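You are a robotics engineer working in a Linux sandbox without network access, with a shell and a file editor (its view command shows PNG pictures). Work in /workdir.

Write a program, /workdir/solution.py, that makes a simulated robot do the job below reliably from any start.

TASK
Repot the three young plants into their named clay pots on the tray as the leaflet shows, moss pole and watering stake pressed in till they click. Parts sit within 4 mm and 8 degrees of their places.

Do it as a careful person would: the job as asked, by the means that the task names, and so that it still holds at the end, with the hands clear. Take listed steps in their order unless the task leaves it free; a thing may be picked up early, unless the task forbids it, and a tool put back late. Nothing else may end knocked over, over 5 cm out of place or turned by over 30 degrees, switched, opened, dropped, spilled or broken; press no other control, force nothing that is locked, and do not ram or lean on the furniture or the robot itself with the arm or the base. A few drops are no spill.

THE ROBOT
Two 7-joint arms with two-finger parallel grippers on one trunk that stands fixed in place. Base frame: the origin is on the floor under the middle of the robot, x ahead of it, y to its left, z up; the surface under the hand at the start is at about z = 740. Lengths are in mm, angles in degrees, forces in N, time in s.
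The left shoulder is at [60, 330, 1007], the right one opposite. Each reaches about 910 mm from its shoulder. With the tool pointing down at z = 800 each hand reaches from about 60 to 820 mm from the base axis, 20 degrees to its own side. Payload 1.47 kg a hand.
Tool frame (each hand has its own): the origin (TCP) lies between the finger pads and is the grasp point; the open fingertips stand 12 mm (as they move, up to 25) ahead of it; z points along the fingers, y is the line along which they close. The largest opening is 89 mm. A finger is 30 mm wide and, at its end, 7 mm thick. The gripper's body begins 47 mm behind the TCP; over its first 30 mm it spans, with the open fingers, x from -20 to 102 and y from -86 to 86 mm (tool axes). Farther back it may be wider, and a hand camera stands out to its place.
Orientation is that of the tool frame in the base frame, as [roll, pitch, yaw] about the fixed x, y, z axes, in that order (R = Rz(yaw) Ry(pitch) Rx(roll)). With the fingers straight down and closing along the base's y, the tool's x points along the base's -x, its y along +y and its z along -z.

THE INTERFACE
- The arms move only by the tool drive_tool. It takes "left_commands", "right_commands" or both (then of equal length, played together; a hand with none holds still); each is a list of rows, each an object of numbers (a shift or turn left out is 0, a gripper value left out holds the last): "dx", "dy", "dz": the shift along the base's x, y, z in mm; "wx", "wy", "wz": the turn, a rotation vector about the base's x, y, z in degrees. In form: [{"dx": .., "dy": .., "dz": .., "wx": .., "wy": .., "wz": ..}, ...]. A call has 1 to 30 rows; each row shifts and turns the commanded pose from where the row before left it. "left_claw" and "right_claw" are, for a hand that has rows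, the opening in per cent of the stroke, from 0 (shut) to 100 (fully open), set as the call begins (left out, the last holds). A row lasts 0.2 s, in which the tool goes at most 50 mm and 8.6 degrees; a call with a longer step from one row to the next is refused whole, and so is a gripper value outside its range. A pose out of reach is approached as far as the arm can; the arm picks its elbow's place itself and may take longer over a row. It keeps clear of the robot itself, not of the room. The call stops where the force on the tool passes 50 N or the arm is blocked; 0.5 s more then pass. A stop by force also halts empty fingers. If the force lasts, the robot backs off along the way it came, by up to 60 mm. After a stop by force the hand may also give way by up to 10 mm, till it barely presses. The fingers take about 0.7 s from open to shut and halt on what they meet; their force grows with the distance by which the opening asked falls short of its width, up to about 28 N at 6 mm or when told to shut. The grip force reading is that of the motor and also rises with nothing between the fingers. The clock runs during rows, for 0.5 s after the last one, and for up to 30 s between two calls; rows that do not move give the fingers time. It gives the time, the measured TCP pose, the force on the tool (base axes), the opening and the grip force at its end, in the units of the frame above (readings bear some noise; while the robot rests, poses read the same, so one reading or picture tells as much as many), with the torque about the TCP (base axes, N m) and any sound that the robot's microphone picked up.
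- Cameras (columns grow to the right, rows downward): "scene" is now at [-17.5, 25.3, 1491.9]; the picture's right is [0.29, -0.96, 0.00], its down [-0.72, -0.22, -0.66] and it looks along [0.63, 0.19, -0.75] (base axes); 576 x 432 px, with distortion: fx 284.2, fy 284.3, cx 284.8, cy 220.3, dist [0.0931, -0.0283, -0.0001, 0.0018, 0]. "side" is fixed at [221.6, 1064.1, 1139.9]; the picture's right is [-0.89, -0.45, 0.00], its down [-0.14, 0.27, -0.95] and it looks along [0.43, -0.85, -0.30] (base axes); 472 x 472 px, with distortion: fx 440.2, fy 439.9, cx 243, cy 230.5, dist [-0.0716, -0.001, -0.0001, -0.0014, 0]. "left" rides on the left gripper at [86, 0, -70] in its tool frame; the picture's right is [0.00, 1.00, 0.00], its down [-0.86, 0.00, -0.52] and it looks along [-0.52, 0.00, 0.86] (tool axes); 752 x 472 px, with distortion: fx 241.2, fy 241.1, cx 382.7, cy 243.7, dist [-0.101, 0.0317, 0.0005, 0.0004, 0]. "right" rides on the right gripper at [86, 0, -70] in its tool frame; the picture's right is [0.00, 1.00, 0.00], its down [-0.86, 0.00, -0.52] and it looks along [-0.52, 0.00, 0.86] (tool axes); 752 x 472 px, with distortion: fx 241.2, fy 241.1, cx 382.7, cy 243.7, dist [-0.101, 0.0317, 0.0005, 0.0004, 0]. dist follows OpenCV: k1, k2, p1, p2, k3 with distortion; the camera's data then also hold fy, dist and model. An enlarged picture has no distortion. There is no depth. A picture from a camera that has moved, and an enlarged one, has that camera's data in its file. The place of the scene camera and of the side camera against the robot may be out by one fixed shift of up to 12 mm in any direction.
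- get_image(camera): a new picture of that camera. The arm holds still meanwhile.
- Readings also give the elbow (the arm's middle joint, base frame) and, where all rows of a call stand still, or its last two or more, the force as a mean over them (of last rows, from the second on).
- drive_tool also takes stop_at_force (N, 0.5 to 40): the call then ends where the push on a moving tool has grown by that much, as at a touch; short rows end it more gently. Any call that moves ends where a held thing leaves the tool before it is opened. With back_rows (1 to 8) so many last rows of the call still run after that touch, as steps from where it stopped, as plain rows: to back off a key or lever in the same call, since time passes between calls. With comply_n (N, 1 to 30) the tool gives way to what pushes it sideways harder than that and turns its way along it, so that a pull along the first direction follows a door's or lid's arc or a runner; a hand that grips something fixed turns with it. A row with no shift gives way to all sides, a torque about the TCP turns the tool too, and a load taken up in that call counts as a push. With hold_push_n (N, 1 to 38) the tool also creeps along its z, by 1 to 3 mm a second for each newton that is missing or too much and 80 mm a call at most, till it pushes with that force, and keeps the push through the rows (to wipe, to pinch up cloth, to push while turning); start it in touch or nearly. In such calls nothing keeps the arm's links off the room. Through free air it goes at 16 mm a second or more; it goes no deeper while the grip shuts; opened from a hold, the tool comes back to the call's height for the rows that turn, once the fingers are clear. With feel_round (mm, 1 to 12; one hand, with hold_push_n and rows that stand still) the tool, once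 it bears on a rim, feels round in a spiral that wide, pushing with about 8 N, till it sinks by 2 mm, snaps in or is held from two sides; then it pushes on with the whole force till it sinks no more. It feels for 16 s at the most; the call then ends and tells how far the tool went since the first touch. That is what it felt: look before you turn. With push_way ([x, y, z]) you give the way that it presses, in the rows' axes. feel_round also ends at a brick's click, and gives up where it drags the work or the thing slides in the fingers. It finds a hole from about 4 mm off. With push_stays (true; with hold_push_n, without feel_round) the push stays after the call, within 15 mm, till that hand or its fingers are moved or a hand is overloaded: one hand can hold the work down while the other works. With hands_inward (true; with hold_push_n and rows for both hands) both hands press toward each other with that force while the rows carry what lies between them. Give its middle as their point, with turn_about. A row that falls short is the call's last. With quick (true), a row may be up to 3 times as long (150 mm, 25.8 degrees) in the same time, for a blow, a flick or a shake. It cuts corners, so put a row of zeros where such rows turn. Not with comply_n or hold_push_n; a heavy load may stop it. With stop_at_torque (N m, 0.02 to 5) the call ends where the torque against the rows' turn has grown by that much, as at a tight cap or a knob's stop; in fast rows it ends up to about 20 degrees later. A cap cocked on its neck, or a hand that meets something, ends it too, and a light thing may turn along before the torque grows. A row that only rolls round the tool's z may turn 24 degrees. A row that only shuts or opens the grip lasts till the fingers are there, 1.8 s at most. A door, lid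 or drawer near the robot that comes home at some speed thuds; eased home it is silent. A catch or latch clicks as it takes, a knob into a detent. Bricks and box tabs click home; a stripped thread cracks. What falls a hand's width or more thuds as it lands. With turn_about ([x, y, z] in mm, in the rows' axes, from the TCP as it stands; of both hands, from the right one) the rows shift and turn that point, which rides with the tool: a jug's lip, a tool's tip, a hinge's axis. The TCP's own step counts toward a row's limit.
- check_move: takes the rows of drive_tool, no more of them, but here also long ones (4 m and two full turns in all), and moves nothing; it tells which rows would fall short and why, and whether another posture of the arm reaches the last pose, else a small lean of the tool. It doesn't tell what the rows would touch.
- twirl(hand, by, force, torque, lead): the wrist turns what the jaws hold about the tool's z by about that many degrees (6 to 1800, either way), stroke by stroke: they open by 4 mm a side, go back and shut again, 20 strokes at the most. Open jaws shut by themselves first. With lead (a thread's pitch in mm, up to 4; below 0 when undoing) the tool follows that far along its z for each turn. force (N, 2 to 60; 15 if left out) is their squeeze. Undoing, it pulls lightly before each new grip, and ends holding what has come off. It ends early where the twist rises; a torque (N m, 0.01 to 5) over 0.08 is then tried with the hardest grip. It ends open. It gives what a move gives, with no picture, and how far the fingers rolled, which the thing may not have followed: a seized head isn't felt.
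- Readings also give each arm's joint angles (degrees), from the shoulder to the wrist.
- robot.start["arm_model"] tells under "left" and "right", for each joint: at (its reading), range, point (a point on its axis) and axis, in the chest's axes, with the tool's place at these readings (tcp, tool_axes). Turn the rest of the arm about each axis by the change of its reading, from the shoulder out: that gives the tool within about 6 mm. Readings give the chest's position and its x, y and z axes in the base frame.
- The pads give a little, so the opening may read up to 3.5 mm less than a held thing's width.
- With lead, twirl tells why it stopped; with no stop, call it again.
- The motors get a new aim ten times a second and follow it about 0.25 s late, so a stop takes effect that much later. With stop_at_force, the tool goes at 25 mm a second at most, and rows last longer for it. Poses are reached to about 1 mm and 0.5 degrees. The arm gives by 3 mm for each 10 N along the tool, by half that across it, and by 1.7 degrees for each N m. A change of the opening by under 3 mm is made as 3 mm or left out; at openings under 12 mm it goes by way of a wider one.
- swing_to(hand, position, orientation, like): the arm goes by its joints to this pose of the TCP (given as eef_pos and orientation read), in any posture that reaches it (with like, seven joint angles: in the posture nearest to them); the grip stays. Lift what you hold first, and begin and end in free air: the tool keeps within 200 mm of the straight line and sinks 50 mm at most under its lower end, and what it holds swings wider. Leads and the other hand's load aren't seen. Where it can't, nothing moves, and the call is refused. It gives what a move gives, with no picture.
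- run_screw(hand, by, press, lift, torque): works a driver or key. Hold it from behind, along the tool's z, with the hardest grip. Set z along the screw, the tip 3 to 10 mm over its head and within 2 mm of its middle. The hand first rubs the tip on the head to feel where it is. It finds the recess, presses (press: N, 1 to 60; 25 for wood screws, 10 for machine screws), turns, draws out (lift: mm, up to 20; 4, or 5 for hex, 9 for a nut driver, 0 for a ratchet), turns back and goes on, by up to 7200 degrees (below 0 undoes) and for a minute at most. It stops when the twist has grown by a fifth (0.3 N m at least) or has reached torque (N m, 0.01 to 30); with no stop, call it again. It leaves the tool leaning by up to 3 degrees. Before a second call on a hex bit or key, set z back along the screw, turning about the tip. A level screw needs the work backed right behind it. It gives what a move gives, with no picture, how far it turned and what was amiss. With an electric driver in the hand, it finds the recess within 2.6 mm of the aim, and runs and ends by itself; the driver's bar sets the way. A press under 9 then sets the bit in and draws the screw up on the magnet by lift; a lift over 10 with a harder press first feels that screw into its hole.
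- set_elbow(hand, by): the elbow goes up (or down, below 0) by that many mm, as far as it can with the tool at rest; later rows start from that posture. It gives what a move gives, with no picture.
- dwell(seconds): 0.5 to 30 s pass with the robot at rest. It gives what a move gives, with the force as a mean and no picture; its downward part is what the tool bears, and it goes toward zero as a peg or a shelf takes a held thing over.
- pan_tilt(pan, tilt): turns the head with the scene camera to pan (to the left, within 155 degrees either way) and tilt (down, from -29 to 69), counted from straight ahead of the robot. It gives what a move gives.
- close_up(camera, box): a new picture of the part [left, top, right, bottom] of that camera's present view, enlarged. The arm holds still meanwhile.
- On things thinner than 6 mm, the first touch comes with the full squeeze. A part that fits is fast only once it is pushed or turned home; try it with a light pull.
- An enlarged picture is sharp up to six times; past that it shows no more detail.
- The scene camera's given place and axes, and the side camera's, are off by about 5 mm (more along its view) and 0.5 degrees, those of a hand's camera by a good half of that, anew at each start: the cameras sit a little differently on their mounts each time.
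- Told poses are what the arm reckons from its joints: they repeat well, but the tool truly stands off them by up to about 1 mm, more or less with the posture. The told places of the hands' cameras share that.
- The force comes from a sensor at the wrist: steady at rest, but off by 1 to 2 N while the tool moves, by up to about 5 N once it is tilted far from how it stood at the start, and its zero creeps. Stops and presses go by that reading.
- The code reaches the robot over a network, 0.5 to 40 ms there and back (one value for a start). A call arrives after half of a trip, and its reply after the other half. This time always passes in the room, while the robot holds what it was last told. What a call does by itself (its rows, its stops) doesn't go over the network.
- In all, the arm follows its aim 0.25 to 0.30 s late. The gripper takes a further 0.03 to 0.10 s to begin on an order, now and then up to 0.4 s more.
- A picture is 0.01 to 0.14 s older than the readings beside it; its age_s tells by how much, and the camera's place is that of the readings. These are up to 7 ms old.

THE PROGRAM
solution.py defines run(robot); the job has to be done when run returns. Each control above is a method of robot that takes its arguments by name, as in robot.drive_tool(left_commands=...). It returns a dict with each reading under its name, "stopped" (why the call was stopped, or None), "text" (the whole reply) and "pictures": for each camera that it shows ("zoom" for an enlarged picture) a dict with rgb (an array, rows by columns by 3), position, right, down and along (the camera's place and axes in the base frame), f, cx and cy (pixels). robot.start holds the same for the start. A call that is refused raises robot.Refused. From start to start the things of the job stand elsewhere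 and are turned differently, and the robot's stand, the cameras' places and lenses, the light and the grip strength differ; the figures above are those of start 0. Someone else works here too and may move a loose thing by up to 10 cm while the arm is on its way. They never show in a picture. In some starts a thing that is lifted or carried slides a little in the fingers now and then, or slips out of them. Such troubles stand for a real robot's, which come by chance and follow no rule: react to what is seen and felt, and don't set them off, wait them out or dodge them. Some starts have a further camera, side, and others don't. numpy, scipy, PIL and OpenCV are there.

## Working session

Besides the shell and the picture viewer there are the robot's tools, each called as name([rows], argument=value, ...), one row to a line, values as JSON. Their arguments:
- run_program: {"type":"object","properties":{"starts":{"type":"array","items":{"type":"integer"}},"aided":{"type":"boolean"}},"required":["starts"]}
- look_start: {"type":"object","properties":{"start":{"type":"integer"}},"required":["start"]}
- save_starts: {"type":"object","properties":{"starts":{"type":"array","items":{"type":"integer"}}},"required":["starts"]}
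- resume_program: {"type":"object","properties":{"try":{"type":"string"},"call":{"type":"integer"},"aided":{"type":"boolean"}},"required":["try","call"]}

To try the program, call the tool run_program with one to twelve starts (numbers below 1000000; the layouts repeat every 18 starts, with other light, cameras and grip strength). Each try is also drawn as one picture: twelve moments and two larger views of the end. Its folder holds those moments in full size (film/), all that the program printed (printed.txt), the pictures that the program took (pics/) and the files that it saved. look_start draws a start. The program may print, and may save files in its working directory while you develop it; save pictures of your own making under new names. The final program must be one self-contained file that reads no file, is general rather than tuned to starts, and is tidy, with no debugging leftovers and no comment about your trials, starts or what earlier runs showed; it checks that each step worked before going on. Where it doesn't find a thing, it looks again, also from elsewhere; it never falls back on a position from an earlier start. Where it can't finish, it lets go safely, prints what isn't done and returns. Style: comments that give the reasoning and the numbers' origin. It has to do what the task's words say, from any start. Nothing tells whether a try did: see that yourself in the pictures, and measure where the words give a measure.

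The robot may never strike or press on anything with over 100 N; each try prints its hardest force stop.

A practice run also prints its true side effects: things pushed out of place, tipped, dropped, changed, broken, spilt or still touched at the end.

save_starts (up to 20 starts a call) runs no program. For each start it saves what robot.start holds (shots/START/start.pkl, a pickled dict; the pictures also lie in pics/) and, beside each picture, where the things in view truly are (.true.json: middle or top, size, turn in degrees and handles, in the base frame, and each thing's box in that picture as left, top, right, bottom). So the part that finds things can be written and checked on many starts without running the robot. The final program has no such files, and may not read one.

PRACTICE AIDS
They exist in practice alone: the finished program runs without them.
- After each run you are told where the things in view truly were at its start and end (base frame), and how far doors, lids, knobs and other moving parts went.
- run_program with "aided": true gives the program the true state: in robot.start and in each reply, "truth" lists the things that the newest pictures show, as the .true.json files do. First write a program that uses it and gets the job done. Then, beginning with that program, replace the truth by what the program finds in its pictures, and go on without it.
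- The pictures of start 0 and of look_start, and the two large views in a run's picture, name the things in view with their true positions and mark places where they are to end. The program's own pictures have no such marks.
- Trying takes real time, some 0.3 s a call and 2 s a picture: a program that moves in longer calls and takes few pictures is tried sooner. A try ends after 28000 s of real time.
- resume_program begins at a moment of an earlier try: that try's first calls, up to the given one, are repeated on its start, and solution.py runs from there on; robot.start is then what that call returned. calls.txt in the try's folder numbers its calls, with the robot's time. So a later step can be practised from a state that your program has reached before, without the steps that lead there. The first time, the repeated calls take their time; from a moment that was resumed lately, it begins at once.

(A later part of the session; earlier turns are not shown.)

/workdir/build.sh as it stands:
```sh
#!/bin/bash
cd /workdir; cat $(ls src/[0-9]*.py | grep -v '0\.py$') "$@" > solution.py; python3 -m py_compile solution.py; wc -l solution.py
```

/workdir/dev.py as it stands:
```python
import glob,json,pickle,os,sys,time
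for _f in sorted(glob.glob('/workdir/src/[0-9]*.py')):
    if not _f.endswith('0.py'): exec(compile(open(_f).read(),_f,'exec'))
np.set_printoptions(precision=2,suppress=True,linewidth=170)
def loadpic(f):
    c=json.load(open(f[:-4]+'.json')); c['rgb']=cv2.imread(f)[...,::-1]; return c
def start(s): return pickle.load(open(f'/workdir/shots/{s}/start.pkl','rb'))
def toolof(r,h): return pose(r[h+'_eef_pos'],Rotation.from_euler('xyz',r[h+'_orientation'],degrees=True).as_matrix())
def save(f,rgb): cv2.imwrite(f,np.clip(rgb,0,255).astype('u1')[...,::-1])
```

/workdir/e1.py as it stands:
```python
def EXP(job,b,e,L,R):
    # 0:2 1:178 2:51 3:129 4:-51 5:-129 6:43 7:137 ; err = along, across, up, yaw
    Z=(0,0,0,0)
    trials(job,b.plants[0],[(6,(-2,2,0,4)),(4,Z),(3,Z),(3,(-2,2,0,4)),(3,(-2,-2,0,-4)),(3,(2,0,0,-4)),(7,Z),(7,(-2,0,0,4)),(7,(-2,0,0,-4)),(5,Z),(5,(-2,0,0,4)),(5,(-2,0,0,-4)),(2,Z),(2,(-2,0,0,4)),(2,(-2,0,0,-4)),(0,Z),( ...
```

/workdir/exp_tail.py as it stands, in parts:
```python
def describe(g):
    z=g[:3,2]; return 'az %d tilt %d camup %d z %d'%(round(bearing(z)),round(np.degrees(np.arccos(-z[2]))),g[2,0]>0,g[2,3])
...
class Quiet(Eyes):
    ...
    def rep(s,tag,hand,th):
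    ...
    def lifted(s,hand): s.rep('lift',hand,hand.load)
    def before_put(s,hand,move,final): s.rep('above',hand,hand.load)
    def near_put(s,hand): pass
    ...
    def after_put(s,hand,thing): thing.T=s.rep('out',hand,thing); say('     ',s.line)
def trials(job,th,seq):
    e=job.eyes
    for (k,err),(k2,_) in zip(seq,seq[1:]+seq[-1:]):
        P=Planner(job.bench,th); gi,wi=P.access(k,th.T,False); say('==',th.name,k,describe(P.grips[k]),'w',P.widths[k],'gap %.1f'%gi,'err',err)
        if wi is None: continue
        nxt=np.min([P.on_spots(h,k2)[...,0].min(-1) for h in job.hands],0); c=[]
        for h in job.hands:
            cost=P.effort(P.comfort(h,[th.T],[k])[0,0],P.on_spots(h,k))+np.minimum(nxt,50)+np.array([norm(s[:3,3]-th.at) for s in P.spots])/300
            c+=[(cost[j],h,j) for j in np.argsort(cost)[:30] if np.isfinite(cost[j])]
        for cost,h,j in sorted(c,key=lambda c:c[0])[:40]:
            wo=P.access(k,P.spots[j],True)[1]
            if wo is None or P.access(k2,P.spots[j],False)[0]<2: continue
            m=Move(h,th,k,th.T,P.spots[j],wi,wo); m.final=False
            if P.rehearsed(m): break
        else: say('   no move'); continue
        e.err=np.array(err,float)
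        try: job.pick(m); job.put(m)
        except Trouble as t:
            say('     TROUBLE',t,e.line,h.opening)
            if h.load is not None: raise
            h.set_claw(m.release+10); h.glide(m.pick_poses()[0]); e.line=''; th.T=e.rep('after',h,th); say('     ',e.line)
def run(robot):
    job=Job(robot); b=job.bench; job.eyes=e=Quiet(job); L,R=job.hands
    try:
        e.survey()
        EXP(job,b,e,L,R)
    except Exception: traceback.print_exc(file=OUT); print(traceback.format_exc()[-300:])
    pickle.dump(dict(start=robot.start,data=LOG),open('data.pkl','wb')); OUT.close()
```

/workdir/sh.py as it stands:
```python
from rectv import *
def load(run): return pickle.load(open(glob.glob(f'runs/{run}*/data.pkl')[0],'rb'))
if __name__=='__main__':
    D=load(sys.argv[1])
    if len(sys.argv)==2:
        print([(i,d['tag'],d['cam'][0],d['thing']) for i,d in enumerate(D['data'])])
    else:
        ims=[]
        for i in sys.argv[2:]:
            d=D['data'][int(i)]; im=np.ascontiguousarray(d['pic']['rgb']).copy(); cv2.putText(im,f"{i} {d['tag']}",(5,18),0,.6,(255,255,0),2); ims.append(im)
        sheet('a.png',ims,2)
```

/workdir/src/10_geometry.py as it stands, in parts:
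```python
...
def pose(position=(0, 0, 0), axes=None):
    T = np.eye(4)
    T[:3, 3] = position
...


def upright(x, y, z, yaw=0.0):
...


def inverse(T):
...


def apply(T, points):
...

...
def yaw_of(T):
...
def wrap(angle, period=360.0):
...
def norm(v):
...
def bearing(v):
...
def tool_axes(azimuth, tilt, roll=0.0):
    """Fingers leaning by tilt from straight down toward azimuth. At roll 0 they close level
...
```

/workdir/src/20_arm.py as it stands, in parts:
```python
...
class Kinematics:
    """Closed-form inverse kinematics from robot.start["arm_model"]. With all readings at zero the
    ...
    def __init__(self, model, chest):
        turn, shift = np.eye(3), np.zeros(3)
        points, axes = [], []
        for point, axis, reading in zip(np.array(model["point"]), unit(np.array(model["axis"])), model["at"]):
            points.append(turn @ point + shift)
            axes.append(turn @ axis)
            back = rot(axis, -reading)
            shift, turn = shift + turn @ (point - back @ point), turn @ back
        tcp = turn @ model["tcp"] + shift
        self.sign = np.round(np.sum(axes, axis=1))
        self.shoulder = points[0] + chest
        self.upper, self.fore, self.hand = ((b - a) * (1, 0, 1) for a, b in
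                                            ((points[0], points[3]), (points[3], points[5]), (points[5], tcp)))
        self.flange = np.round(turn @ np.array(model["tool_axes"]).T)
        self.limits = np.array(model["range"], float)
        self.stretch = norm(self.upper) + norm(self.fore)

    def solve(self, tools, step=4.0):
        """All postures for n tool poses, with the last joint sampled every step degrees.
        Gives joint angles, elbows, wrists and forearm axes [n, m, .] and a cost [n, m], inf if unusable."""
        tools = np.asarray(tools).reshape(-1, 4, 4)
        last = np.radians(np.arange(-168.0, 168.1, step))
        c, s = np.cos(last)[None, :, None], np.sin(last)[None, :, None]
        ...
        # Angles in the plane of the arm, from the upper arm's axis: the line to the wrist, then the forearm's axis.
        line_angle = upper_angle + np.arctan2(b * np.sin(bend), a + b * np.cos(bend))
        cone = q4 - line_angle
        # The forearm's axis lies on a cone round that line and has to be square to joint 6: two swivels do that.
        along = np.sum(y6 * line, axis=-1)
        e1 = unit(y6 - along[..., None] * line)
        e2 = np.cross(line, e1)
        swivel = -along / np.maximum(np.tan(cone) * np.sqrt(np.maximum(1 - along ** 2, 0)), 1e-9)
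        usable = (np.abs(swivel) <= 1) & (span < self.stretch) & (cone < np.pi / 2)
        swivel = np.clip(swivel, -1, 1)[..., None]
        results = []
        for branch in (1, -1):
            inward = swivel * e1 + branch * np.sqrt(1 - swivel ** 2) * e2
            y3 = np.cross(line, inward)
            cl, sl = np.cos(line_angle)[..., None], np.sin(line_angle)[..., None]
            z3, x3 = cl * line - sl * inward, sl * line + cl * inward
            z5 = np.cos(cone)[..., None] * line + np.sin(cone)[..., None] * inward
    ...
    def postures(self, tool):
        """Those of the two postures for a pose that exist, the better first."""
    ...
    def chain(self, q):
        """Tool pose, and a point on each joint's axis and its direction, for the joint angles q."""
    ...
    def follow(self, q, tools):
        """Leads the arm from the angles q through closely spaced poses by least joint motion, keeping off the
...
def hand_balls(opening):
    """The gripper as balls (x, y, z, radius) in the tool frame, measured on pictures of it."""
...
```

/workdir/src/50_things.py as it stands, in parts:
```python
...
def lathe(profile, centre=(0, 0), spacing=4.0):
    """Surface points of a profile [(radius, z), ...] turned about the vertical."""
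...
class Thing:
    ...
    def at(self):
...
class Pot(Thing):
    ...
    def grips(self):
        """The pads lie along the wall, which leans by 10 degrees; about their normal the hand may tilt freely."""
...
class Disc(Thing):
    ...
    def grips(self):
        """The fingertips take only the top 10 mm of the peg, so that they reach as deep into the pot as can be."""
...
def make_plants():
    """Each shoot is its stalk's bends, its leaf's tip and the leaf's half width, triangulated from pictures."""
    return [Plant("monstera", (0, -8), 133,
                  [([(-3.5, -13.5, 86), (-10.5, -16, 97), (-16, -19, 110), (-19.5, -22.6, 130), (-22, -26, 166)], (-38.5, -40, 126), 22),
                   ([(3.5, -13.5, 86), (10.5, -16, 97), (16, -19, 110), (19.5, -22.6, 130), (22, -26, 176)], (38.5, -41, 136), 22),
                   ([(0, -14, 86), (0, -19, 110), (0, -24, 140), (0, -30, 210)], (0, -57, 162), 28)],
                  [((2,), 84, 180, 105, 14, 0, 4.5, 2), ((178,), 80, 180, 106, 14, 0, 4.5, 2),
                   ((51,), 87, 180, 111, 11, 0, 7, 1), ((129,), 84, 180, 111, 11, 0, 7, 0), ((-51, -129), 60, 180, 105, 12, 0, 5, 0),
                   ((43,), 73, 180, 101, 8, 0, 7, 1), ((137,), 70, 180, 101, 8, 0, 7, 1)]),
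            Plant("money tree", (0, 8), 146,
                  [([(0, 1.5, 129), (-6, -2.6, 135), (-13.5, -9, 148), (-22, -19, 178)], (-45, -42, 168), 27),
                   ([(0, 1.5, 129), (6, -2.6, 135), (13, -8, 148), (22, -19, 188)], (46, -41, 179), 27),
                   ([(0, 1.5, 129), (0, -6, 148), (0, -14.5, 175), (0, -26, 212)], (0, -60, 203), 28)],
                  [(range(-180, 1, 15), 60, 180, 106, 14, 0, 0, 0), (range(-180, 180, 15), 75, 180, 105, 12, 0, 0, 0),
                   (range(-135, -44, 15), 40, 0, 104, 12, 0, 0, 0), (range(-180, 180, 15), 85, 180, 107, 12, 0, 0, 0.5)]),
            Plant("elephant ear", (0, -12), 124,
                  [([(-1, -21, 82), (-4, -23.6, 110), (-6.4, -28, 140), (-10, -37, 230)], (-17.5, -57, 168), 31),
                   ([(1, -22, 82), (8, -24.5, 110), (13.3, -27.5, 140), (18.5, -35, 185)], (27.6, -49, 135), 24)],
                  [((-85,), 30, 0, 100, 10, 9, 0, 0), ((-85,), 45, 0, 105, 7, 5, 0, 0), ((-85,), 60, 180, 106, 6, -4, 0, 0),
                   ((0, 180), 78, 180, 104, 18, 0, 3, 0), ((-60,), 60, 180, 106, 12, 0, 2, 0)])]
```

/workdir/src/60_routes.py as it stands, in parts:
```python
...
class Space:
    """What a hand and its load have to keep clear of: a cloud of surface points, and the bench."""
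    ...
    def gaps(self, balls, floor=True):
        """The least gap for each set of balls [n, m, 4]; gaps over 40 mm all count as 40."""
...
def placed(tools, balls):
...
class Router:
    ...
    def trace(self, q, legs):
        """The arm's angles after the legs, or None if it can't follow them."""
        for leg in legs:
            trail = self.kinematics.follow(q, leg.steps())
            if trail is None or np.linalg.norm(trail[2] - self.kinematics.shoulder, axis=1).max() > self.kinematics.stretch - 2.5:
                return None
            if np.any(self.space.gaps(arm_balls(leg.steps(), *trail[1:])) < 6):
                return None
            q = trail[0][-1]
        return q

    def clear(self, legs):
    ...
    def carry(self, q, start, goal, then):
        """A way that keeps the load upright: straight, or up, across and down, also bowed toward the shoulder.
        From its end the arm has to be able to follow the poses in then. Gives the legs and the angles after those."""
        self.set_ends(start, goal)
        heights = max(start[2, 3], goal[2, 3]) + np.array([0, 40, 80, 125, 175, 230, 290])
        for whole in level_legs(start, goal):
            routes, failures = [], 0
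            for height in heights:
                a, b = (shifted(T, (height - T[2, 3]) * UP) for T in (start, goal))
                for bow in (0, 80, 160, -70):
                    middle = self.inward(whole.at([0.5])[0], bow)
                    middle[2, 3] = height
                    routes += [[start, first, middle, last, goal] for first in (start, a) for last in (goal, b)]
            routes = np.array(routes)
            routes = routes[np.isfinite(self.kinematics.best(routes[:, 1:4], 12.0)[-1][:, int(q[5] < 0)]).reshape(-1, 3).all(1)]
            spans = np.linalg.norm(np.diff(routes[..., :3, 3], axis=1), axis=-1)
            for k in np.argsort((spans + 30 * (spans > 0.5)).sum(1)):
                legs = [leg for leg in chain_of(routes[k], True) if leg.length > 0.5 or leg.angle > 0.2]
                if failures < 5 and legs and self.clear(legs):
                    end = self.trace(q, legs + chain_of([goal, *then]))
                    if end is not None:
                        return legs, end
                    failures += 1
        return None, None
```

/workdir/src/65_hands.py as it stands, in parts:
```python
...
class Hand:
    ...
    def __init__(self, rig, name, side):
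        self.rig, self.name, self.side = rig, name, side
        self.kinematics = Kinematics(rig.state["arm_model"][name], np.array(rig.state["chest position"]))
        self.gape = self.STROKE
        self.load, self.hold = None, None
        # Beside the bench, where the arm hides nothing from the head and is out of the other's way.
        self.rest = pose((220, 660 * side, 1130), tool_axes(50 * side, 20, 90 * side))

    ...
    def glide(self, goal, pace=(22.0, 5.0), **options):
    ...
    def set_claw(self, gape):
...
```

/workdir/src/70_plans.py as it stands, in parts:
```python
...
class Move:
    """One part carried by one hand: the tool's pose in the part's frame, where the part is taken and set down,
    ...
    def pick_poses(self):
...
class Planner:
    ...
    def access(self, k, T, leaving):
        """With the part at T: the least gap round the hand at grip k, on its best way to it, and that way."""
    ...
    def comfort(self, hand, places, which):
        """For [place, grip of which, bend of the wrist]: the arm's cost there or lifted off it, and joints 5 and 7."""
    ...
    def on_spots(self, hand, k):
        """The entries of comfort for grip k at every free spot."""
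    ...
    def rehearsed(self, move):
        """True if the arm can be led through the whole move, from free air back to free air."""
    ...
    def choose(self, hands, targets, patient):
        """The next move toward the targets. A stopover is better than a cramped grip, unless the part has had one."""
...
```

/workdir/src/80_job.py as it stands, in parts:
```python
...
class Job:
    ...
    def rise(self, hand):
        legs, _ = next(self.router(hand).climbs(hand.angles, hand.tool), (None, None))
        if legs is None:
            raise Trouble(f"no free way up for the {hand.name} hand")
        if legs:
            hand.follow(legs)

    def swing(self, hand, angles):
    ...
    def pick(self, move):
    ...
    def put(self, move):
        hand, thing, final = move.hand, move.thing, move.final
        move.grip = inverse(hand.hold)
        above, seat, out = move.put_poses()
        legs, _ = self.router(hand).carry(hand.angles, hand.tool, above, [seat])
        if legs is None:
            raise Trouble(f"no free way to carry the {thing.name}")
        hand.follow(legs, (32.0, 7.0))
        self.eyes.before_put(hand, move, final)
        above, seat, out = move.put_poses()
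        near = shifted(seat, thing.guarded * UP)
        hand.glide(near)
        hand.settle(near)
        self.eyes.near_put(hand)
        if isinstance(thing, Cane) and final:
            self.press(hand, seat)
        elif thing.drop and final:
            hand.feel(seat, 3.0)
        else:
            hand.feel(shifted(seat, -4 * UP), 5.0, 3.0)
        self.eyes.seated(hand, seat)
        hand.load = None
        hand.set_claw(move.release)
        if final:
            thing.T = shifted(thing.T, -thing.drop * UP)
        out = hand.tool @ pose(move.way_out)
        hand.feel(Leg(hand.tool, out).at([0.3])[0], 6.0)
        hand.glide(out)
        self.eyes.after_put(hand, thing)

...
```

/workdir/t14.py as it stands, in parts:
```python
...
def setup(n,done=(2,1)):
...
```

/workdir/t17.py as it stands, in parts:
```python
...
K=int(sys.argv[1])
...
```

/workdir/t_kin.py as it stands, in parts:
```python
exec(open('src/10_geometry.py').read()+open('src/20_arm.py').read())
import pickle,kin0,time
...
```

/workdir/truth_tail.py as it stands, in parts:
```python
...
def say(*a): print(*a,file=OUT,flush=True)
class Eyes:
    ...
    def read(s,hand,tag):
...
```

resume_program(try="015_start2", call=201, aided=true)

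```text
start 2: the program ran to its end; ended at 312 s after 5 calls; force stops 0; side effects: none; picture: runs/016_start2/film.png
truly, at the start (base frame, mm): windowsill tray middle [707.0, 206.0, 750.0], turned -90.0 degrees; terracotta windowsill pot middle [707.0, 539.0, 790.0], turned 10.0 degrees; drain disc middle [494.0, 525.0, 755.0], turned 143.0 degrees; young monstera middle [812.0, -101.0, 861.0], turned 5.0 degrees; cream windowsill pot middle [495.0, 410.0, 790.0], turned -89.0 degrees; drain disc middle [567.0, 211.0, 755.0], turned 15.0 degrees; young money tree middle [698.0, -113.0, 856.0], turned 5.0 degrees; slate windowsill pot middle [416.0, 256.0, 790.0], turned -56.0 degrees; drain disc middle [453.0, 123.0, 755.0], turned 149.0 degrees; young elephant ear middle [583.0, -123.0, 872.0], turned 5.0 degrees; moss pole middle [594.0, 27.0, 857.0], turned -96.0 degrees; watering stake middle [534.0, 33.0, 808.0], turned -96.0 degrees; cane block middle [564.0, 30.0, 759.0], turned -96.0 degrees; cedar slat middle [525.0, -415.0, 750.0], turned -88.0 degrees; nursery pack middle [697.0, -103.0, 777.0], turned -85.0 degrees; cedar slat middle [577.0, -419.0, 750.0], turned -91.0 degrees
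truly, at the end (base frame, mm): windowsill tray middle [707.0, 206.0, 750.0], turned -90.0 degrees; terracotta windowsill pot middle [708.0, 340.0, 794.0], turned 91.0 degrees; drain disc middle [709.0, 341.0, 764.0], turned 152.0 degrees; young monstera middle [431.0, -40.0, 853.0], turned 83.0 degrees; cream windowsill pot middle [707.0, 205.0, 794.0], turned -90.0 degrees; young money tree middle [697.0, 206.0, 865.0], turned -88.0 degrees; slate windowsill pot middle [706.0, 72.0, 794.0], turned -90.0 degrees; young elephant ear middle [709.0, 61.0, 881.0], turned 24.0 degrees; moss pole middle [594.0, 27.0, 857.0], turned -96.0 degrees; watering stake middle [534.0, 33.0, 808.0], turned -96.0 degrees; cane block middle [564.0, 30.0, 759.0], turned -96.0 degrees; nursery pack middle [697.0, -103.0, 777.0], turned -84.0 degrees; cedar slat middle [525.0, -415.0, 750.0], turned -88.0 degrees
[ 374.4  -85.8 1130. ] [ 77.5  16.6  -0.7  85.5 -55.4 102.1 105.9] [ -62.3  -36.6   -3.7  128.9    3.4   68.3 -106.6] [  -5.  -213.9 1273.8] [  89.9  199.  1273. ]
[[  60.  330. 1007.]
 [  60.  330. 1007.]
 [  60.  330. 1007.]
 [  90.  200. 1273.]
 [ 170. -142. 1277.]
 [ 170. -142. 1277.]
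 [ 374.  -86. 1130.]]
(0, 0, -200) left hand would fall short: row 9, 10 (row 9: the arm would meet the other arm; short by 5.0 mm and 0.0 degrees; no clear posture reaches the last pose from here; it does with the tool turned by [7.0, 3.0, 13.0] degrees about the base axes) ['left hand would fall short']
(0, -100, 0) every row is in reach ['every row is in reach']
(-100, 0, 0) left hand would fall short: row 7, 8, 9, 10 (row 7: the arm would meet the other arm; short by 4.0 mm and 0.0 degrees; no clear posture reaches the last pose from here; it does with the tool turned by [-8.0, 13.0, 1.0] degrees about the base axes) ['left hand would fall short']
(0, 0, -100) every row is in reach ['every row is in reach']
t: 312.4
left_eef_pos: [374.8, -85.0, 979.0]
left_orientation: [-169.9, -59.7, 23.4]
left_contact_force: [0.0, 0.6, -0.9]
left_ft_torque: [0.02, -0.11, -0.05]
left_opening: 43.7
left_grasp_force: 0.0
left_joint angles: [75.4, 22.3, 0.1, 99.8, -54.5, 89.6, 121.7]
left_elbow: [99.9, 175.1, 1258.0]
right_eef_pos: [219.9, -659.9, 1129.9]
right_orientation: [159.9, 0.0, 40.2]
right_contact_force: [-0.7, 0.1, 0.9]
right_ft_torque: [0.02, -0.06, 0.01]
right_opening: 61.2
right_grasp_force: 0.0
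right_joint angles: [-62.3, -36.6, -3.7, 128.9, 3.4, 68.3, -106.6]
right_elbow: [-5.0, -213.9, 1273.8]
left joints allow a turn about the tool's z of: [300.0, -50.0]
chest position: [0.0, 0.1, 1007.0]
chest axes: [[1.0, 0.0, 0.0], [0.0, 1.0, 0.0], [0.0, 0.0, 1.0]]
head pan, tilt: [12.0, 48.1]
```

```bash
cd /workdir && cat runs/016_start2/printed.txt
```

```text
[ 374.4  -85.8 1130. ] [ 77.5  16.6  -0.7  85.5 -55.4 102.1 105.9] [ -62.3  -36.6   -3.7  128.9    3.4   68.3 -106.6] [  -5.  -213.9 1273.8] [  89.9  199.  1273. ]
[[  60.  330. 1007.]
 [  60.  330. 1007.]
 [  60.  330. 1007.]
 [  90.  200. 1273.]
 [ 170. -142. 1277.]
 [ 170. -142. 1277.]
 [ 374.  -86. 1130.]]
(0, 0, -200) left hand would fall short: row 9, 10 (row 9: the arm would meet the other arm; short by 5.0 mm and 0.0 degrees; no clear posture reaches the last pose from here; it does with the tool turned by [7.0, 3.0, 13.0] degrees about the base axes) ['left hand would fall short']
(0, -100, 0) every row is in reach ['every row is in reach']
(-100, 0, 0) left hand would fall short: row 7, 8, 9, 10 (row 7: the arm would meet the other arm; short by 4.0 mm and 0.0 degrees; no clear posture reaches the last pose from here; it does with the tool turned by [-8.0, 13.0, 1.0] degrees about the base axes) ['left hand would fall short']
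(0, 0, -100) every row is in reach ['every row is in reach']
t: 312.4
left_eef_pos: [374.8, -85.0, 979.0]
left_orientation: [-169.9, -59.7, 23.4]
left_contact_force: [0.0, 0.6, -0.9]
left_ft_torque: [0.02, -0.11, -0.05]
left_opening: 43.7
left_grasp_force: 0.0
left_joint angles: [75.4, 22.3, 0.1, 99.8, -54.5, 89.6, 121.7]
left_elbow: [99.9, 175.1, 1258.0]
right_eef_pos: [219.9, -659.9, 1129.9]
right_orientation: [159.9, 0.0, 40.2]
right_contact_force: [-0.7, 0.1, 0.9]
right_ft_torque: [0.02, -0.06, 0.01]
right_opening: 61.2
right_grasp_force: 0.0
right_joint angles: [-62.3, -36.6, -3.7, 128.9, 3.4, 68.3, -106.6]
right_elbow: [-5.0, -213.9, 1273.8]
left joints allow a turn about the tool's z of: [300.0, -50.0]
chest position: [0.0, 0.1, 1007.0]
chest axes: [[1.0, 0.0, 0.0], [0.0, 1.0, 0.0], [0.0, 0.0, 1.0]]
head pan, tilt: [12.0, 48.1]
```

```bash
cd /workdir && python3 - <<'E'
p='src/20_arm.py'; s=open(p).read()
s=s.replace("""        self.stretch = norm(self.upper) + norm(self.fore)
""","""        self.stretch = norm(self.upper) + norm(self.fore)

    def allows(self, wrists):
        \"\"\"The wrist has to be in reach, and off the other arm's column, which the robot gives a berth of about 200 mm.\"\"\"
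        other = np.linalg.norm(wrists[..., :2] - self.shoulder[:2] * (1, -1), axis=-1)
        return (np.linalg.norm(wrists - self.shoulder, axis=-1) < self.stretch - 2.5) & (other > 235)
""")
s=s.replace("(span < self.stretch) & (cone","self.allows(wrist) & (cone")
open(p,'w').write(s)
p='src/60_routes.py'; s=open(p).read()
s=s.replace("np.linalg.norm(trail[2] - self.kinematics.shoulder, axis=1).max() > self.kinematics.stretch - 2.5:","not self.kinematics.allows(trail[2]).all():")
open(p,'w').write(s)
p='src/65_hands.py'; s=open(p).read()
s=s.replace("pose((220, 660 * side, 1130), tool_axes(50 * side, 20, 90 * side))","pose((220, 800 * side, 1130), tool_axes(65 * side, 20, 90 * side))")
open(p,'w').write(s)
E
python3 - <<'E'
from t14 import *
j,b,tg=setup(2)
for h in j.hands:
    q=h.kinematics.postures(h.rest)[0]; print(q.round(),h.kinematics.chain(q)[1][3:5].round())
E
./build.sh truth_tail.py exp_tail.py e1.py
```

```text
[-41. -14. -27. 109.  -6.  63. -92.] [[  27.  333. 1303.]
 [ 157.  658. 1336.]]
[-41. -14. -28. 109.  -6.  63. -92.] [[  27. -333. 1303.]
 [ 157. -658. 1336.]]
1397 solution.py
```

resume_program(try="010_start2", call=172, aided=true)

```text
start 2: the program ran to its end; ended at 508 s after 164 calls; force stops 0; side effects: none; picture: runs/017_start2/film.png
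truly, at the start (base frame, mm): windowsill tray middle [707.0, 206.0, 750.0], turned -90.0 degrees; terracotta windowsill pot middle [707.0, 539.0, 790.0], turned 10.0 degrees; drain disc middle [494.0, 525.0, 755.0], turned 143.0 degrees; young monstera middle [812.0, -101.0, 861.0], turned 5.0 degrees; cream windowsill pot middle [495.0, 410.0, 790.0], turned -89.0 degrees; drain disc middle [567.0, 211.0, 755.0], turned 15.0 degrees; young money tree middle [698.0, -113.0, 856.0], turned 5.0 degrees; slate windowsill pot middle [416.0, 256.0, 790.0], turned -56.0 degrees; drain disc middle [453.0, 123.0, 755.0], turned 149.0 degrees; young elephant ear middle [583.0, -123.0, 872.0], turned 5.0 degrees; moss pole middle [594.0, 27.0, 857.0], turned -96.0 degrees; watering stake middle [534.0, 33.0, 808.0], turned -96.0 degrees; cane block middle [564.0, 30.0, 759.0], turned -96.0 degrees; cedar slat middle [525.0, -415.0, 750.0], turned -88.0 degrees; nursery pack middle [697.0, -103.0, 777.0], turned -85.0 degrees; cedar slat middle [577.0, -419.0, 750.0], turned -91.0 degrees
truly, at the end (base frame, mm): windowsill tray middle [707.0, 206.0, 750.0], turned -90.0 degrees; terracotta windowsill pot middle [708.0, 340.0, 794.0], turned 91.0 degrees; young monstera middle [431.0, 112.0, 853.0], turned 161.0 degrees; cream windowsill pot middle [707.0, 205.0, 794.0], turned -90.0 degrees; young money tree middle [697.0, 206.0, 865.0], turned -88.0 degrees; slate windowsill pot middle [706.0, 72.0, 794.0], turned -90.0 degrees; young elephant ear middle [709.0, 61.0, 881.0], turned 24.0 degrees; moss pole middle [594.0, 27.0, 857.0], turned -96.0 degrees; watering stake middle [534.0, 33.0, 808.0], turned -96.0 degrees; cane block middle [564.0, 30.0, 759.0],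 turned -96.0 degrees; nursery pack middle [697.0, -103.0, 777.0], turned -84.0 degrees
```

```bash
cd /workdir && cut -c1-200 runs/017_start2/log.txt | head -50
```

```text
== monstera 6 az 45 tilt 73 camup 1 z 105 w 31 gap 6.1 err (-2, 2, 0, 4)
      op 28.9 | lift d[-2  2 -1] yaw2 tilt1 | above d[-1  2 -1] yaw2 tilt2 | seat -0.3 | out d[ 1 -1  0] yaw2 tilt0
== monstera 4 az -48 tilt 60 camup 1 z 110 w 33 gap 9.1 err (0, 0, 0, 0)
      op 32.7 | lift d[1 0 0] yaw-0 tilt1 | above d[3 0 0] yaw0 tilt1 | seat -1.1 | out d[1 0 1] yaw0 tilt0
== monstera 3 az 128 tilt 84 camup 1 z 111 w 34 gap 6.9 err (0, 0, 0, 0)
      op 33.4 | lift d[-1 -1 -1] yaw-0 tilt0 | above d[1 1 0] yaw-0 tilt0 | seat 0.1 | out d[ 0 -1  0] yaw-0 tilt0
== monstera 3 az 128 tilt 84 camup 1 z 111 w 34 gap 6.9 err (-2, 2, 0, 4)
      op 33.4 | lift d[-2 -1 -1] yaw1 tilt1 | above d[-1  0 -1] yaw0 tilt0 | seat -0.2 | out d[1 1 0] yaw1 tilt0
== monstera 3 az 128 tilt 84 camup 1 z 111 w 34 gap 6.9 err (-2, -2, 0, -4)
      op 33.4 | lift d[ 1  1 -1] yaw-0 tilt1 | above d[2 1 0] yaw-1 tilt1 | seat -0.4 | out d[3 1 0] yaw-1 tilt0
== monstera 3 az 128 tilt 84 camup 1 z 111 w 34 gap 6.9 err (2, 0, 0, -4)
   no move
== monstera 7 az 134 tilt 70 camup 1 z 105 w 31 gap 1.8 err (0, 0, 0, 0)
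   no move
== monstera 7 az 134 tilt 70 camup 1 z 105 w 31 gap 1.8 err (-2, 0, 0, 4)
   no move
== monstera 7 az 134 tilt 70 camup 1 z 105 w 31 gap 1.8 err (-2, 0, 0, -4)
      op 30.4 | lift d[ 0 -1 -4] yaw-2 tilt4 | above d[ 0  0 -4] yaw-3 tilt4 | seat 1.0 | out d[-6 -6 -1] yaw-3 tilt0
== monstera 5 az -132 tilt 60 camup 1 z 110 w 33 gap 11.3 err (0, 0, 0, 0)
   no move
== monstera 5 az -132 tilt 60 camup 1 z 110 w 33 gap 11.3 err (-2, 0, 0, 4)
   no move
== monstera 5 az -132 tilt 60 camup 1 z 110 w 33 gap 11.3 err (-2, 0, 0, -4)
   no move
== monstera 2 az 51 tilt 87 camup 1 z 110 w 34 gap -1.0 err (0, 0, 0, 0)
== monstera 2 az 51 tilt 87 camup 1 z 110 w 34 gap -1.0 err (-2, 0, 0, 4)
== monstera 2 az 51 tilt 87 camup 1 z 110 w 34 gap -1.0 err (-2, 0, 0, -4)
== monstera 0 az 2 tilt 84 camup 1 z 105 w 24 gap -1.0 err (0, 0, 0, 0)
== monstera 0 az 2 tilt 84 camup 1 z 105 w 24 gap -1.0 err (-2, 0, 0, 4)
== monstera 6 az 45 tilt 73 camup 1 z 105 w 31 gap -1.0 err (-2, 0, 0, -4)
== monstera 4 az -48 tilt 60 camup 1 z 110 w 33 gap 9.1 err (-2, 0, 0, 4)
      op 32.7 | lift d[1 1 0] yaw0 tilt1 | above d[ 1  2 -1] yaw-0 tilt1 | seat -0.3 | out d[0 1 0] yaw1 tilt0
== monstera 4 az -48 tilt 60 camup 1 z 110 w 33 gap 9.1 err (-2, 0, 0, -4)
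     TROUBLE the fingers did not close on the monstera  17.9
       | after d[ 0 -9  0] yaw44 tilt0
```

```bash
cd /workdir && cat > t20.py <<'E'
from dev import *
def contact(P,T):
    fine=np.vstack([P.stalks]); stub=np.c_[np.tile(P.stub,(60,1)),np.linspace(72,P.top,60)]
    l=apply(inverse(T),fine); l=l[(abs(l[:,0])<15)&(l[:,2]<23.5)&(l[:,2]>-15)]
    s=apply(inverse(T),stub); s=s[(abs(s[:,0])<15)&(s[:,2]<23.5)&(s[:,2]>-15)]
    if len(l)==0: return 'stub only: length %d depth %.0f'%(np.ptp(s[:,0]),23.5-s[:,2].min())
    side=np.sign(l[:,1].mean()-s[:,1].mean()); c=l[np.argmax(side*l[:,1])]
    w=apply(T,c); d=(w-[*P.stub,0])[:2]; ang=wrap(bearing(d)-bearing(T[:3,1]),180)
    return 'stalk at x %3.0f, %2.0f from tip, z %3.0f; line off by %3.0f; stub len %2.0f, %2.0f..%2.0f from tip'%(c[0],23.5-c[2],w[2],ang,np.ptp(s[:,0]),23.5-s[:,2].max(),23.5-s[:,2].min())
rim=lathe([(44,60),(44,67),(47.5,67),(47.5,63)],spacing=2.0)
if __name__=='__main__':
  P=make_plants()[0]; Own=Space([P.cloud],-1000); Rm=Space([rim],-1000)
  for h in [(51,87,111,11,7),(129,84,111,11,7),(43,73,101,8,7),(43,75,101,12,7),(48,76,100,11,7),(137,70,101,8,7),(-51,60,105,12,5),(-51,60,105,16,5),(-51,65,103,17,5),(-45,65,103,17,5),(-57,65,103,17,5),(-51,70,104,18,5),(-60,42,99,10,5)]:
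    P.holds=[((h[0],),h[1],180,h[2],h[3],0,h[4],0)]; T,w,_=next(P.grips())
    path=placed([T@pose((0,0,-z)) for z in (0,8,16,24,32,45,60)],hand_balls(w+22))
    print(h,w,contact(P,T),'gap %.1f %.1f'%(Own.gaps(path).min(),Rm.gaps(path).min()))
E
python3 t20.py
```

```text
(51, 87, 111, 11, 7) 34 stalk at x  13, 11 from tip, z 121; line off by   1; stub len 29, 10..11 from tip gap 4.5 24.4
(129, 84, 111, 11, 7) 34 stalk at x  13, 12 from tip, z 121; line off by  -1; stub len 29,  9..12 from tip gap 6.9 24.3
(43, 73, 101, 8, 7) 31 stalk at x  15,  8 from tip, z 113; line off by   9; stub len 29,  3..12 from tip gap 6.1 15.3
(43, 75, 101, 12, 7) 31 stalk at x  15, 12 from tip, z 113; line off by   9; stub len 30,  8..15 from tip gap 3.3 14.4
(48, 76, 100, 11, 7) 31 stalk at x  13, 12 from tip, z 110; line off by   5; stub len 29,  7..14 from tip gap 4.0 13.9
(137, 70, 101, 8, 7) 31 stalk at x  15,  9 from tip, z 113; line off by  -9; stub len 29,  2..13 from tip gap 1.8 15.4
(-51, 60, 105, 12, 5) 33 stalk at x  15, 23 from tip, z 121; line off by  -7; stub len 29,  3..20 from tip gap 9.1 18.9
(-51, 60, 105, 16, 5) 33 stalk at x  15, 27 from tip, z 121; line off by  -7; stub len 29,  7..24 from tip gap 9.1 16.9
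(-51, 65, 103, 17, 5) 32 stalk at x  15, 27 from tip, z 119; line off by  -7; stub len 30, 10..23 from tip gap 8.9 14.8
(-45, 65, 103, 17, 5) 32 stalk at x  15, 26 from tip, z 119; line off by  -7; stub len 30, 10..23 from tip gap 9.2 14.7
(-57, 65, 103, 17, 5) 32 stalk at x  14, 21 from tip, z 116; line off by   5; stub len 30, 10..23 from tip gap 8.7 14.9
(-51, 70, 104, 18, 5) 32 stalk at x  15, 26 from tip, z 119; line off by  -7; stub len 29, 12..23 from tip gap 10.4 15.8
(-60, 42, 99, 10, 5) 32 stalk at x  13, 23 from tip, z 116; line off by   2; stub len 23,  0..25 from tip gap -9.7 15.9
```

```bash
cd /workdir && python3 - <<'E'
p='exp_tail.py'; s=open(p).read()
old=s[s.index("def trials"):s.index("def run(robot)")]
new='''def inplace(job,th,T):
    P=Planner(job.bench,th); P.LEAST_GAP=0.5; gi,wi=P.access(0,T,False); go,wo=P.access(0,T,True)
    if wi is None or wo is None: return None
    for h in job.hands:
        m=Move(h,th,0,T,T,wi,wo); m.final=False; m.gap=gi
        if P.comfort(h,[T],[0])[0,0,:,0].min()<4 and P.rehearsed(m): return m
def trials(job,th,hold,errs):
    e=job.eyes; safe=th.holds
    def use(h): th.holds=h; th.table=None
    for err in errs:
        use([hold]); m=inplace(job,th,th.T)
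        if m is None:
            P=Planner(job.bench,th); c=np.min([P.on_spots(h,0)[...,0].min(-1) for h in job.hands],0)
            c=c+np.array([abs(wrap(yaw_of(s)-yaw_of(th.T)))/100+norm(s[:3,3]-th.at)/300 for s in P.spots])
            tg=list(islice((P.spots[j] for j in np.argsort(c)[:40] if inplace(job,th,P.spots[j])),5))
            if not tg: say('nowhere',hold); break
            use(safe); e.err=np.zeros(4)
            for n in range(3):
                m=Planner(job.bench,th).choose([(h,0) for h in job.hands],tg,False); f=m.final; m.final=False; say('  move',m.hand.name,describe(m.grip),m.target[:2,3],round(yaw_of(m.target))); job.pick(m); job.put(m)
                if f: break
            use([hold]); m=inplace(job,th,th.T)
            if m is None: say('cannot',hold); break
        say('==',th.name,hold,m.hand.name,'w',m.width,'gap %.1f'%m.gap,'err',err); e.err=np.array(err,float); h=m.hand; e.inplace=True
        try: job.pick(m); m.target=upright(*th.at[:2],m.target[2,3],yaw_of(th.T)); job.put(m)
        except Trouble as t:
            say('     TROUBLE',t,e.line,h.opening)
            if h.load is not None: raise
            h.set_claw(m.release+10); h.glide(m.pick_poses()[0]); e.line=''; th.T=e.rep('after',h,th); say('     ',e.line)
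    use(safe)
'''
s=s.replace(old,new); s=s.replace("def before_put(s,hand,move,final): s.rep('above',hand,hand.load)","def before_put(s,hand,move,final): pass"); open(p,'w').write(s)
p='src/80_job.py'; s=open(p).read()
s=s.replace("""        hand.follow(legs, (32.0, 7.0))
""","""        if legs:
            hand.follow(legs, (32.0, 7.0))
"""); open(p,'w').write(s)
p='src/60_routes.py'; s=open(p).read()
s=s.replace("if failures < 5 and legs and self.clear(legs):","if failures < 5 and (not legs or self.clear(legs)):"); open(p,'w').write(s)
p='src/50_things.py'; s=open(p).read()
s=s.replace("""((-51, -129), 60, 180, 105, 12, 0, 5, 0),
                   ((43,), 73, 180, 101, 8, 0, 7, 1), ((137,), 70, 180, 101, 8, 0, 7, 1)]""","""((-45, -135), 68, 180, 104, 17, 0, 5, 0),
                   ((48,), 76, 180, 100, 11, 0, 7, 1)]""")
open(p,'w').write(s)
E
cat > e1.py <<'E'
def EXP(job,b,e,L,R):
    E=[(-2,1,0,5),(-2,-1,0,-5)]; E2=[(-2,1,0,9),(2,-1,0,-9)]; m=b.plants[0]
    trials(job,m,((48,),76,180,100,11,0,7,1),E+E2)
    trials(job,m,((51,),87,180,111,11,0,7,1),E+E2)
    trials(job,m,((-45,),68,180,104,17,0,5,1),E+E2)
    trials(job,m,((-42,),60,180,104,16,0,5,1),E)
    trials(job,m,((2,),84,180,105,14,0,4.5,1),E)
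    trials(job,m,((129,),84,180,111,11,0,7,1),E2)
    trials(job,m,((-135,),68,180,104,17,0,5,1),E)
E
./build.sh truth_tail.py exp_tail.py e1.py
```

```text
1411 solution.py
```

resume_program(try="010_start2", call=172, aided=true)

```text
start 2: the program ran to its end; ended at 493 s after 153 calls; force stops 0; side effects: none; picture: runs/018_start2/film.png
truly, at the start (base frame, mm): windowsill tray middle [707.0, 206.0, 750.0], turned -90.0 degrees; terracotta windowsill pot middle [707.0, 539.0, 790.0], turned 10.0 degrees; drain disc middle [494.0, 525.0, 755.0], turned 143.0 degrees; young monstera middle [812.0, -101.0, 861.0], turned 5.0 degrees; cream windowsill pot middle [495.0, 410.0, 790.0], turned -89.0 degrees; drain disc middle [567.0, 211.0, 755.0], turned 15.0 degrees; young money tree middle [698.0, -113.0, 856.0], turned 5.0 degrees; slate windowsill pot middle [416.0, 256.0, 790.0], turned -56.0 degrees; drain disc middle [453.0, 123.0, 755.0], turned 149.0 degrees; young elephant ear middle [583.0, -123.0, 872.0], turned 5.0 degrees; moss pole middle [594.0, 27.0, 857.0], turned -96.0 degrees; watering stake middle [534.0, 33.0, 808.0], turned -96.0 degrees; cane block middle [564.0, 30.0, 759.0], turned -96.0 degrees; cedar slat middle [525.0, -415.0, 750.0], turned -88.0 degrees; nursery pack middle [697.0, -103.0, 777.0], turned -85.0 degrees; cedar slat middle [577.0, -419.0, 750.0], turned -91.0 degrees
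truly, at the end (base frame, mm): windowsill tray middle [707.0, 206.0, 750.0], turned -90.0 degrees; terracotta windowsill pot middle [708.0, 340.0, 794.0], turned 91.0 degrees; drain disc middle [709.0, 341.0, 764.0], turned 152.0 degrees; young monstera middle [412.0, 4.0, 853.0], turned 12.0 degrees; cream windowsill pot middle [707.0, 205.0, 794.0], turned -90.0 degrees; young money tree middle [697.0, 206.0, 865.0], turned -88.0 degrees; slate windowsill pot middle [706.0, 72.0, 794.0], turned -90.0 degrees; young elephant ear middle [709.0, 61.0, 881.0], turned 24.0 degrees; moss pole middle [594.0, 27.0, 857.0], turned -96.0 degrees; watering stake middle [534.0, 33.0, 808.0], turned -96.0 degrees; cane block middle [564.0, 30.0, 759.0], turned -96.0 degrees; nursery pack middle [698.0, -106.0, 777.0], turned -85.0 degrees; cedar slat middle [525.0, -415.0, 750.0], turned -88.0 degrees; cedar slat middle [577.0, -419.0, 750.0], turned -91.0 degrees; cedar slat middle [629.0, -423.0, 750.0], turned -89.0 degrees
^^^^^^^^^^^^^^^^^^^
  File "solution.py", line 909, in follow
    raise Trouble(f"the {self.name} arm was stopped: {stopped}")
<run_path>.Trouble: the right arm was stopped: stopped in row 2 (right hand): the arm was blocked (forearm on something outside); the commanded pose is now the measured one
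```

```bash
cd /workdir && cut -c1-200 runs/018_start2/log.txt | head -70
```

```text
== monstera ((48,), 76, 180, 100, 11, 0, 7, 1) right w 31 gap 4.0 err (-2, 1, 0, 5)
      op 28.1 | lift d[-2 -1  0] yaw6 tilt1 | seat 0.1 | out d[-1 -2  0] yaw6 tilt0
== monstera ((48,), 76, 180, 100, 11, 0, 7, 1) right w 31 gap 4.0 err (-2, -1, 0, -5)
      op 28.5 | lift d[1 0 0] yaw0 tilt0 | seat -0.3 | out d[ 1 -2  0] yaw0 tilt0
== monstera ((48,), 76, 180, 100, 11, 0, 7, 1) right w 31 gap 4.0 err (-2, 1, 0, 9)
      op 28.5 | lift d[ 0  1 -1] yaw8 tilt1 | seat 0.2 | out d[ 1 -1  0] yaw8 tilt0
== monstera ((48,), 76, 180, 100, 11, 0, 7, 1) right w 31 gap 4.0 err (2, -1, 0, -9)
      op 28.5 | lift d[ 1  1 -1] yaw-0 tilt0 | seat -0.1 | out d[0 1 0] yaw-0 tilt0
== monstera ((51,), 87, 180, 111, 11, 0, 7, 1) right w 34 gap 4.5 err (-2, 1, 0, 5)
      op 32.3 | lift d[-2  0 -1] yaw8 tilt1 | seat -0.7 | out d[-1  0  1] yaw7 tilt0
  move right az -43 tilt 68 camup 1 z 106 [420.  30.] 20
      op 31.5 | lift d[ 0  0 -5] yaw1 tilt7 | seat 1.7 | out d[-16 -10  -2] yaw-8 tilt0
== monstera ((51,), 87, 180, 111, 11, 0, 7, 1) right w 34 gap 4.5 err (-2, -1, 0, -5)
      op 32.3 | lift d[ 0  1 -2] yaw0 tilt2 | seat -0.3 | out d[ 0 -2  0] yaw0 tilt0
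== monstera ((51,), 87, 180, 111, 11, 0, 7, 1) right w 34 gap 4.5 err (-2, 1, 0, 9)
     TROUBLE no free way up for the right hand op 32.3 | lift d[ 0  1 -2] yaw0 tilt2 | seat -0.3 | out d[ 0 -2  0] yaw0 tilt0 64.2
       | after d[0 0 0] yaw0 tilt0
== monstera ((51,), 87, 180, 111, 11, 0, 7, 1) right w 34 gap 4.5 err (2, -1, 0, -9)
     TROUBLE the right arm was stopped: stopped in row 9 (right hand): the arm was blocked (forearm on something outside); the commanded pose is now the measured one  | after d[0 0 0] yaw0 tilt0 56.2
Traceback (most recent call last):
  File "solution.py", line 1390, in trials
    try: job.pick(m); m.target=upright(*th.at[:2],m.target[2,3],yaw_of(th.T)); job.put(m)
         ~~~~~~~~^^^
  File "solution.py", line 1213, in pick
    hand.follow(legs, **hand.claw(move.gape))
    ~~~~~~~~~~~^^^^^^^^^^^^^^^^^^^^^^^^^^^^^^
  File "solution.py", line 909, in follow
    raise Trouble(f"the {self.name} arm was stopped: {stopped}")
<run_path>.Trouble: the right arm was stopped: stopped in row 9 (right hand): the arm was blocked (forearm on something outside); the commanded pose is now the measured one

During handling of the above exception, another exception occurred:

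Traceback (most recent call last):
  File "solution.py", line 1400, in run
    EXP(job,b,e,L,R)
    ~~~^^^^^^^^^^^^^
  File "solution.py", line 1406, in EXP
    trials(job,m,((51,),87,180,111,11,0,7,1),E+E2)
    ~~~~~~^^^^^^^^^^^^^^^^^^^^^^^^^^^^^^^^^^^^^^^^
  File "solution.py", line 1394, in trials
    h.set_claw(m.release+10); h.glide(m.pick_poses()[0]); e.line=''; th.T=e.rep('after',h,th); say('     ',e.line)
                              ~~~~~~~^^^^^^^^^^^^^^^^^^^
  File "solution.py", line 914, in glide
    self.follow([Leg(self.tool, goal)], pace, **options)
    ~~~~~~~~~~~^^^^^^^^^^^^^^^^^^^^^^^^^^^^^^^^^^^^^^^^^
  File "solution.py", line 909, in follow
    raise Trouble(f"the {self.name} arm was stopped: {stopped}")
<run_path>.Trouble: the right arm was stopped: stopped in row 2 (right hand): the arm was blocked (forearm on something outside); the commanded pose is now the measured one
```

```bash
cd /workdir && python3 - <<'E'
from sh import *
D=load('018')
for d in D['data'][-7:]:
    s=d['state']; K=Kinematics(D['start'].get('arm_model',start(2)['arm_model'])['right'],np.array(s['chest position']))
    print(d['tag'],s['t'],s['right_eef_pos'],s['right_joint angles'],K.chain(s['right_joint angles'])[1][3:5].round().tolist())
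E
tail -22 runs/018_start2/calls.txt | tr '\n' ';'; ls runs/018_start2/film
```

```text
entry 425.0 [746.3, -86.3, 880.5] [7.6, 42.6, 26.5, 95.1, -116.3, 53.5, 132.1] [[288.0, -276.0, 1191.0], [526.0, -87.0, 1014.0]]
lift 434.8 [809.2, -104.5, 958.9] [5.2, 43.8, 26.6, 81.2, -108.5, 47.0, 117.0] [[294.0, -285.0, 1186.0], [579.0, -112.0, 1077.0]]
out 448.9 [356.2, 45.4, 871.9] [37.7, 31.9, 45.6, 120.5, -81.6, 96.7, 154.7] [[184.0, -186.0, 1236.0], [151.0, 90.0, 1022.0]]
entry 458.5 [380.1, -69.8, 853.4] [92.7, -108.6, -124.5, 169.1, -1.1, -25.2, -120.5] [[116.0, -596.0, 885.0], [216.0, -260.0, 912.0]]
lift 468.7 [408.6, -9.2, 891.2] [133.3, -90.6, -117.6, 159.8, -28.1, -57.0, -75.0] [[295.0, -511.0, 980.0], [215.0, -180.0, 894.0]]
out 479.7 [372.6, -69.9, 853.7] [117.5, -91.9, -136.7, 165.3, -50.5, -49.1, -72.9] [[227.0, -572.0, 959.0], [179.0, -241.0, 852.0]]
after 482.4 [380.4, -71.4, 854.6] [112.1, -89.3, -135.2, 162.8, -55.8, -37.2, -65.8] [[205.0, -588.0, 973.0], [205.0, -261.0, 845.0]]
304 464.0 s drive_tool;305 464.9 s drive_tool;306 466.1 s drive_tool;307 467.6 s drive_tool;308 468.7 s drive_tool;309 468.8 s get_image;310 469.9 s drive_tool;311 470.9 s drive_tool;312 471.8 s drive_tool;313 475.5 s drive_tool;314 476.4 s drive_tool;315 478.1 s drive_tool;316 479.7 s drive_tool;317 479.7 s get_image;318 481.1 s drive_tool;319 482.4 s drive_tool;320 482.4 s get_image;321 485.2 s drive_tool;322 488.5 s swing_to;323 490.9 s drive_tool;324 491.8 s drive_tool;325 492.9 s drive_tool;00_264s.png
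01_264s.png
02_272s.png
03_303s.png
04_321s.png
05_338s.png
06_357s.png
07_379s.png
08_400s.png
09_446s.png
10_470s.png
11_493s.png
```

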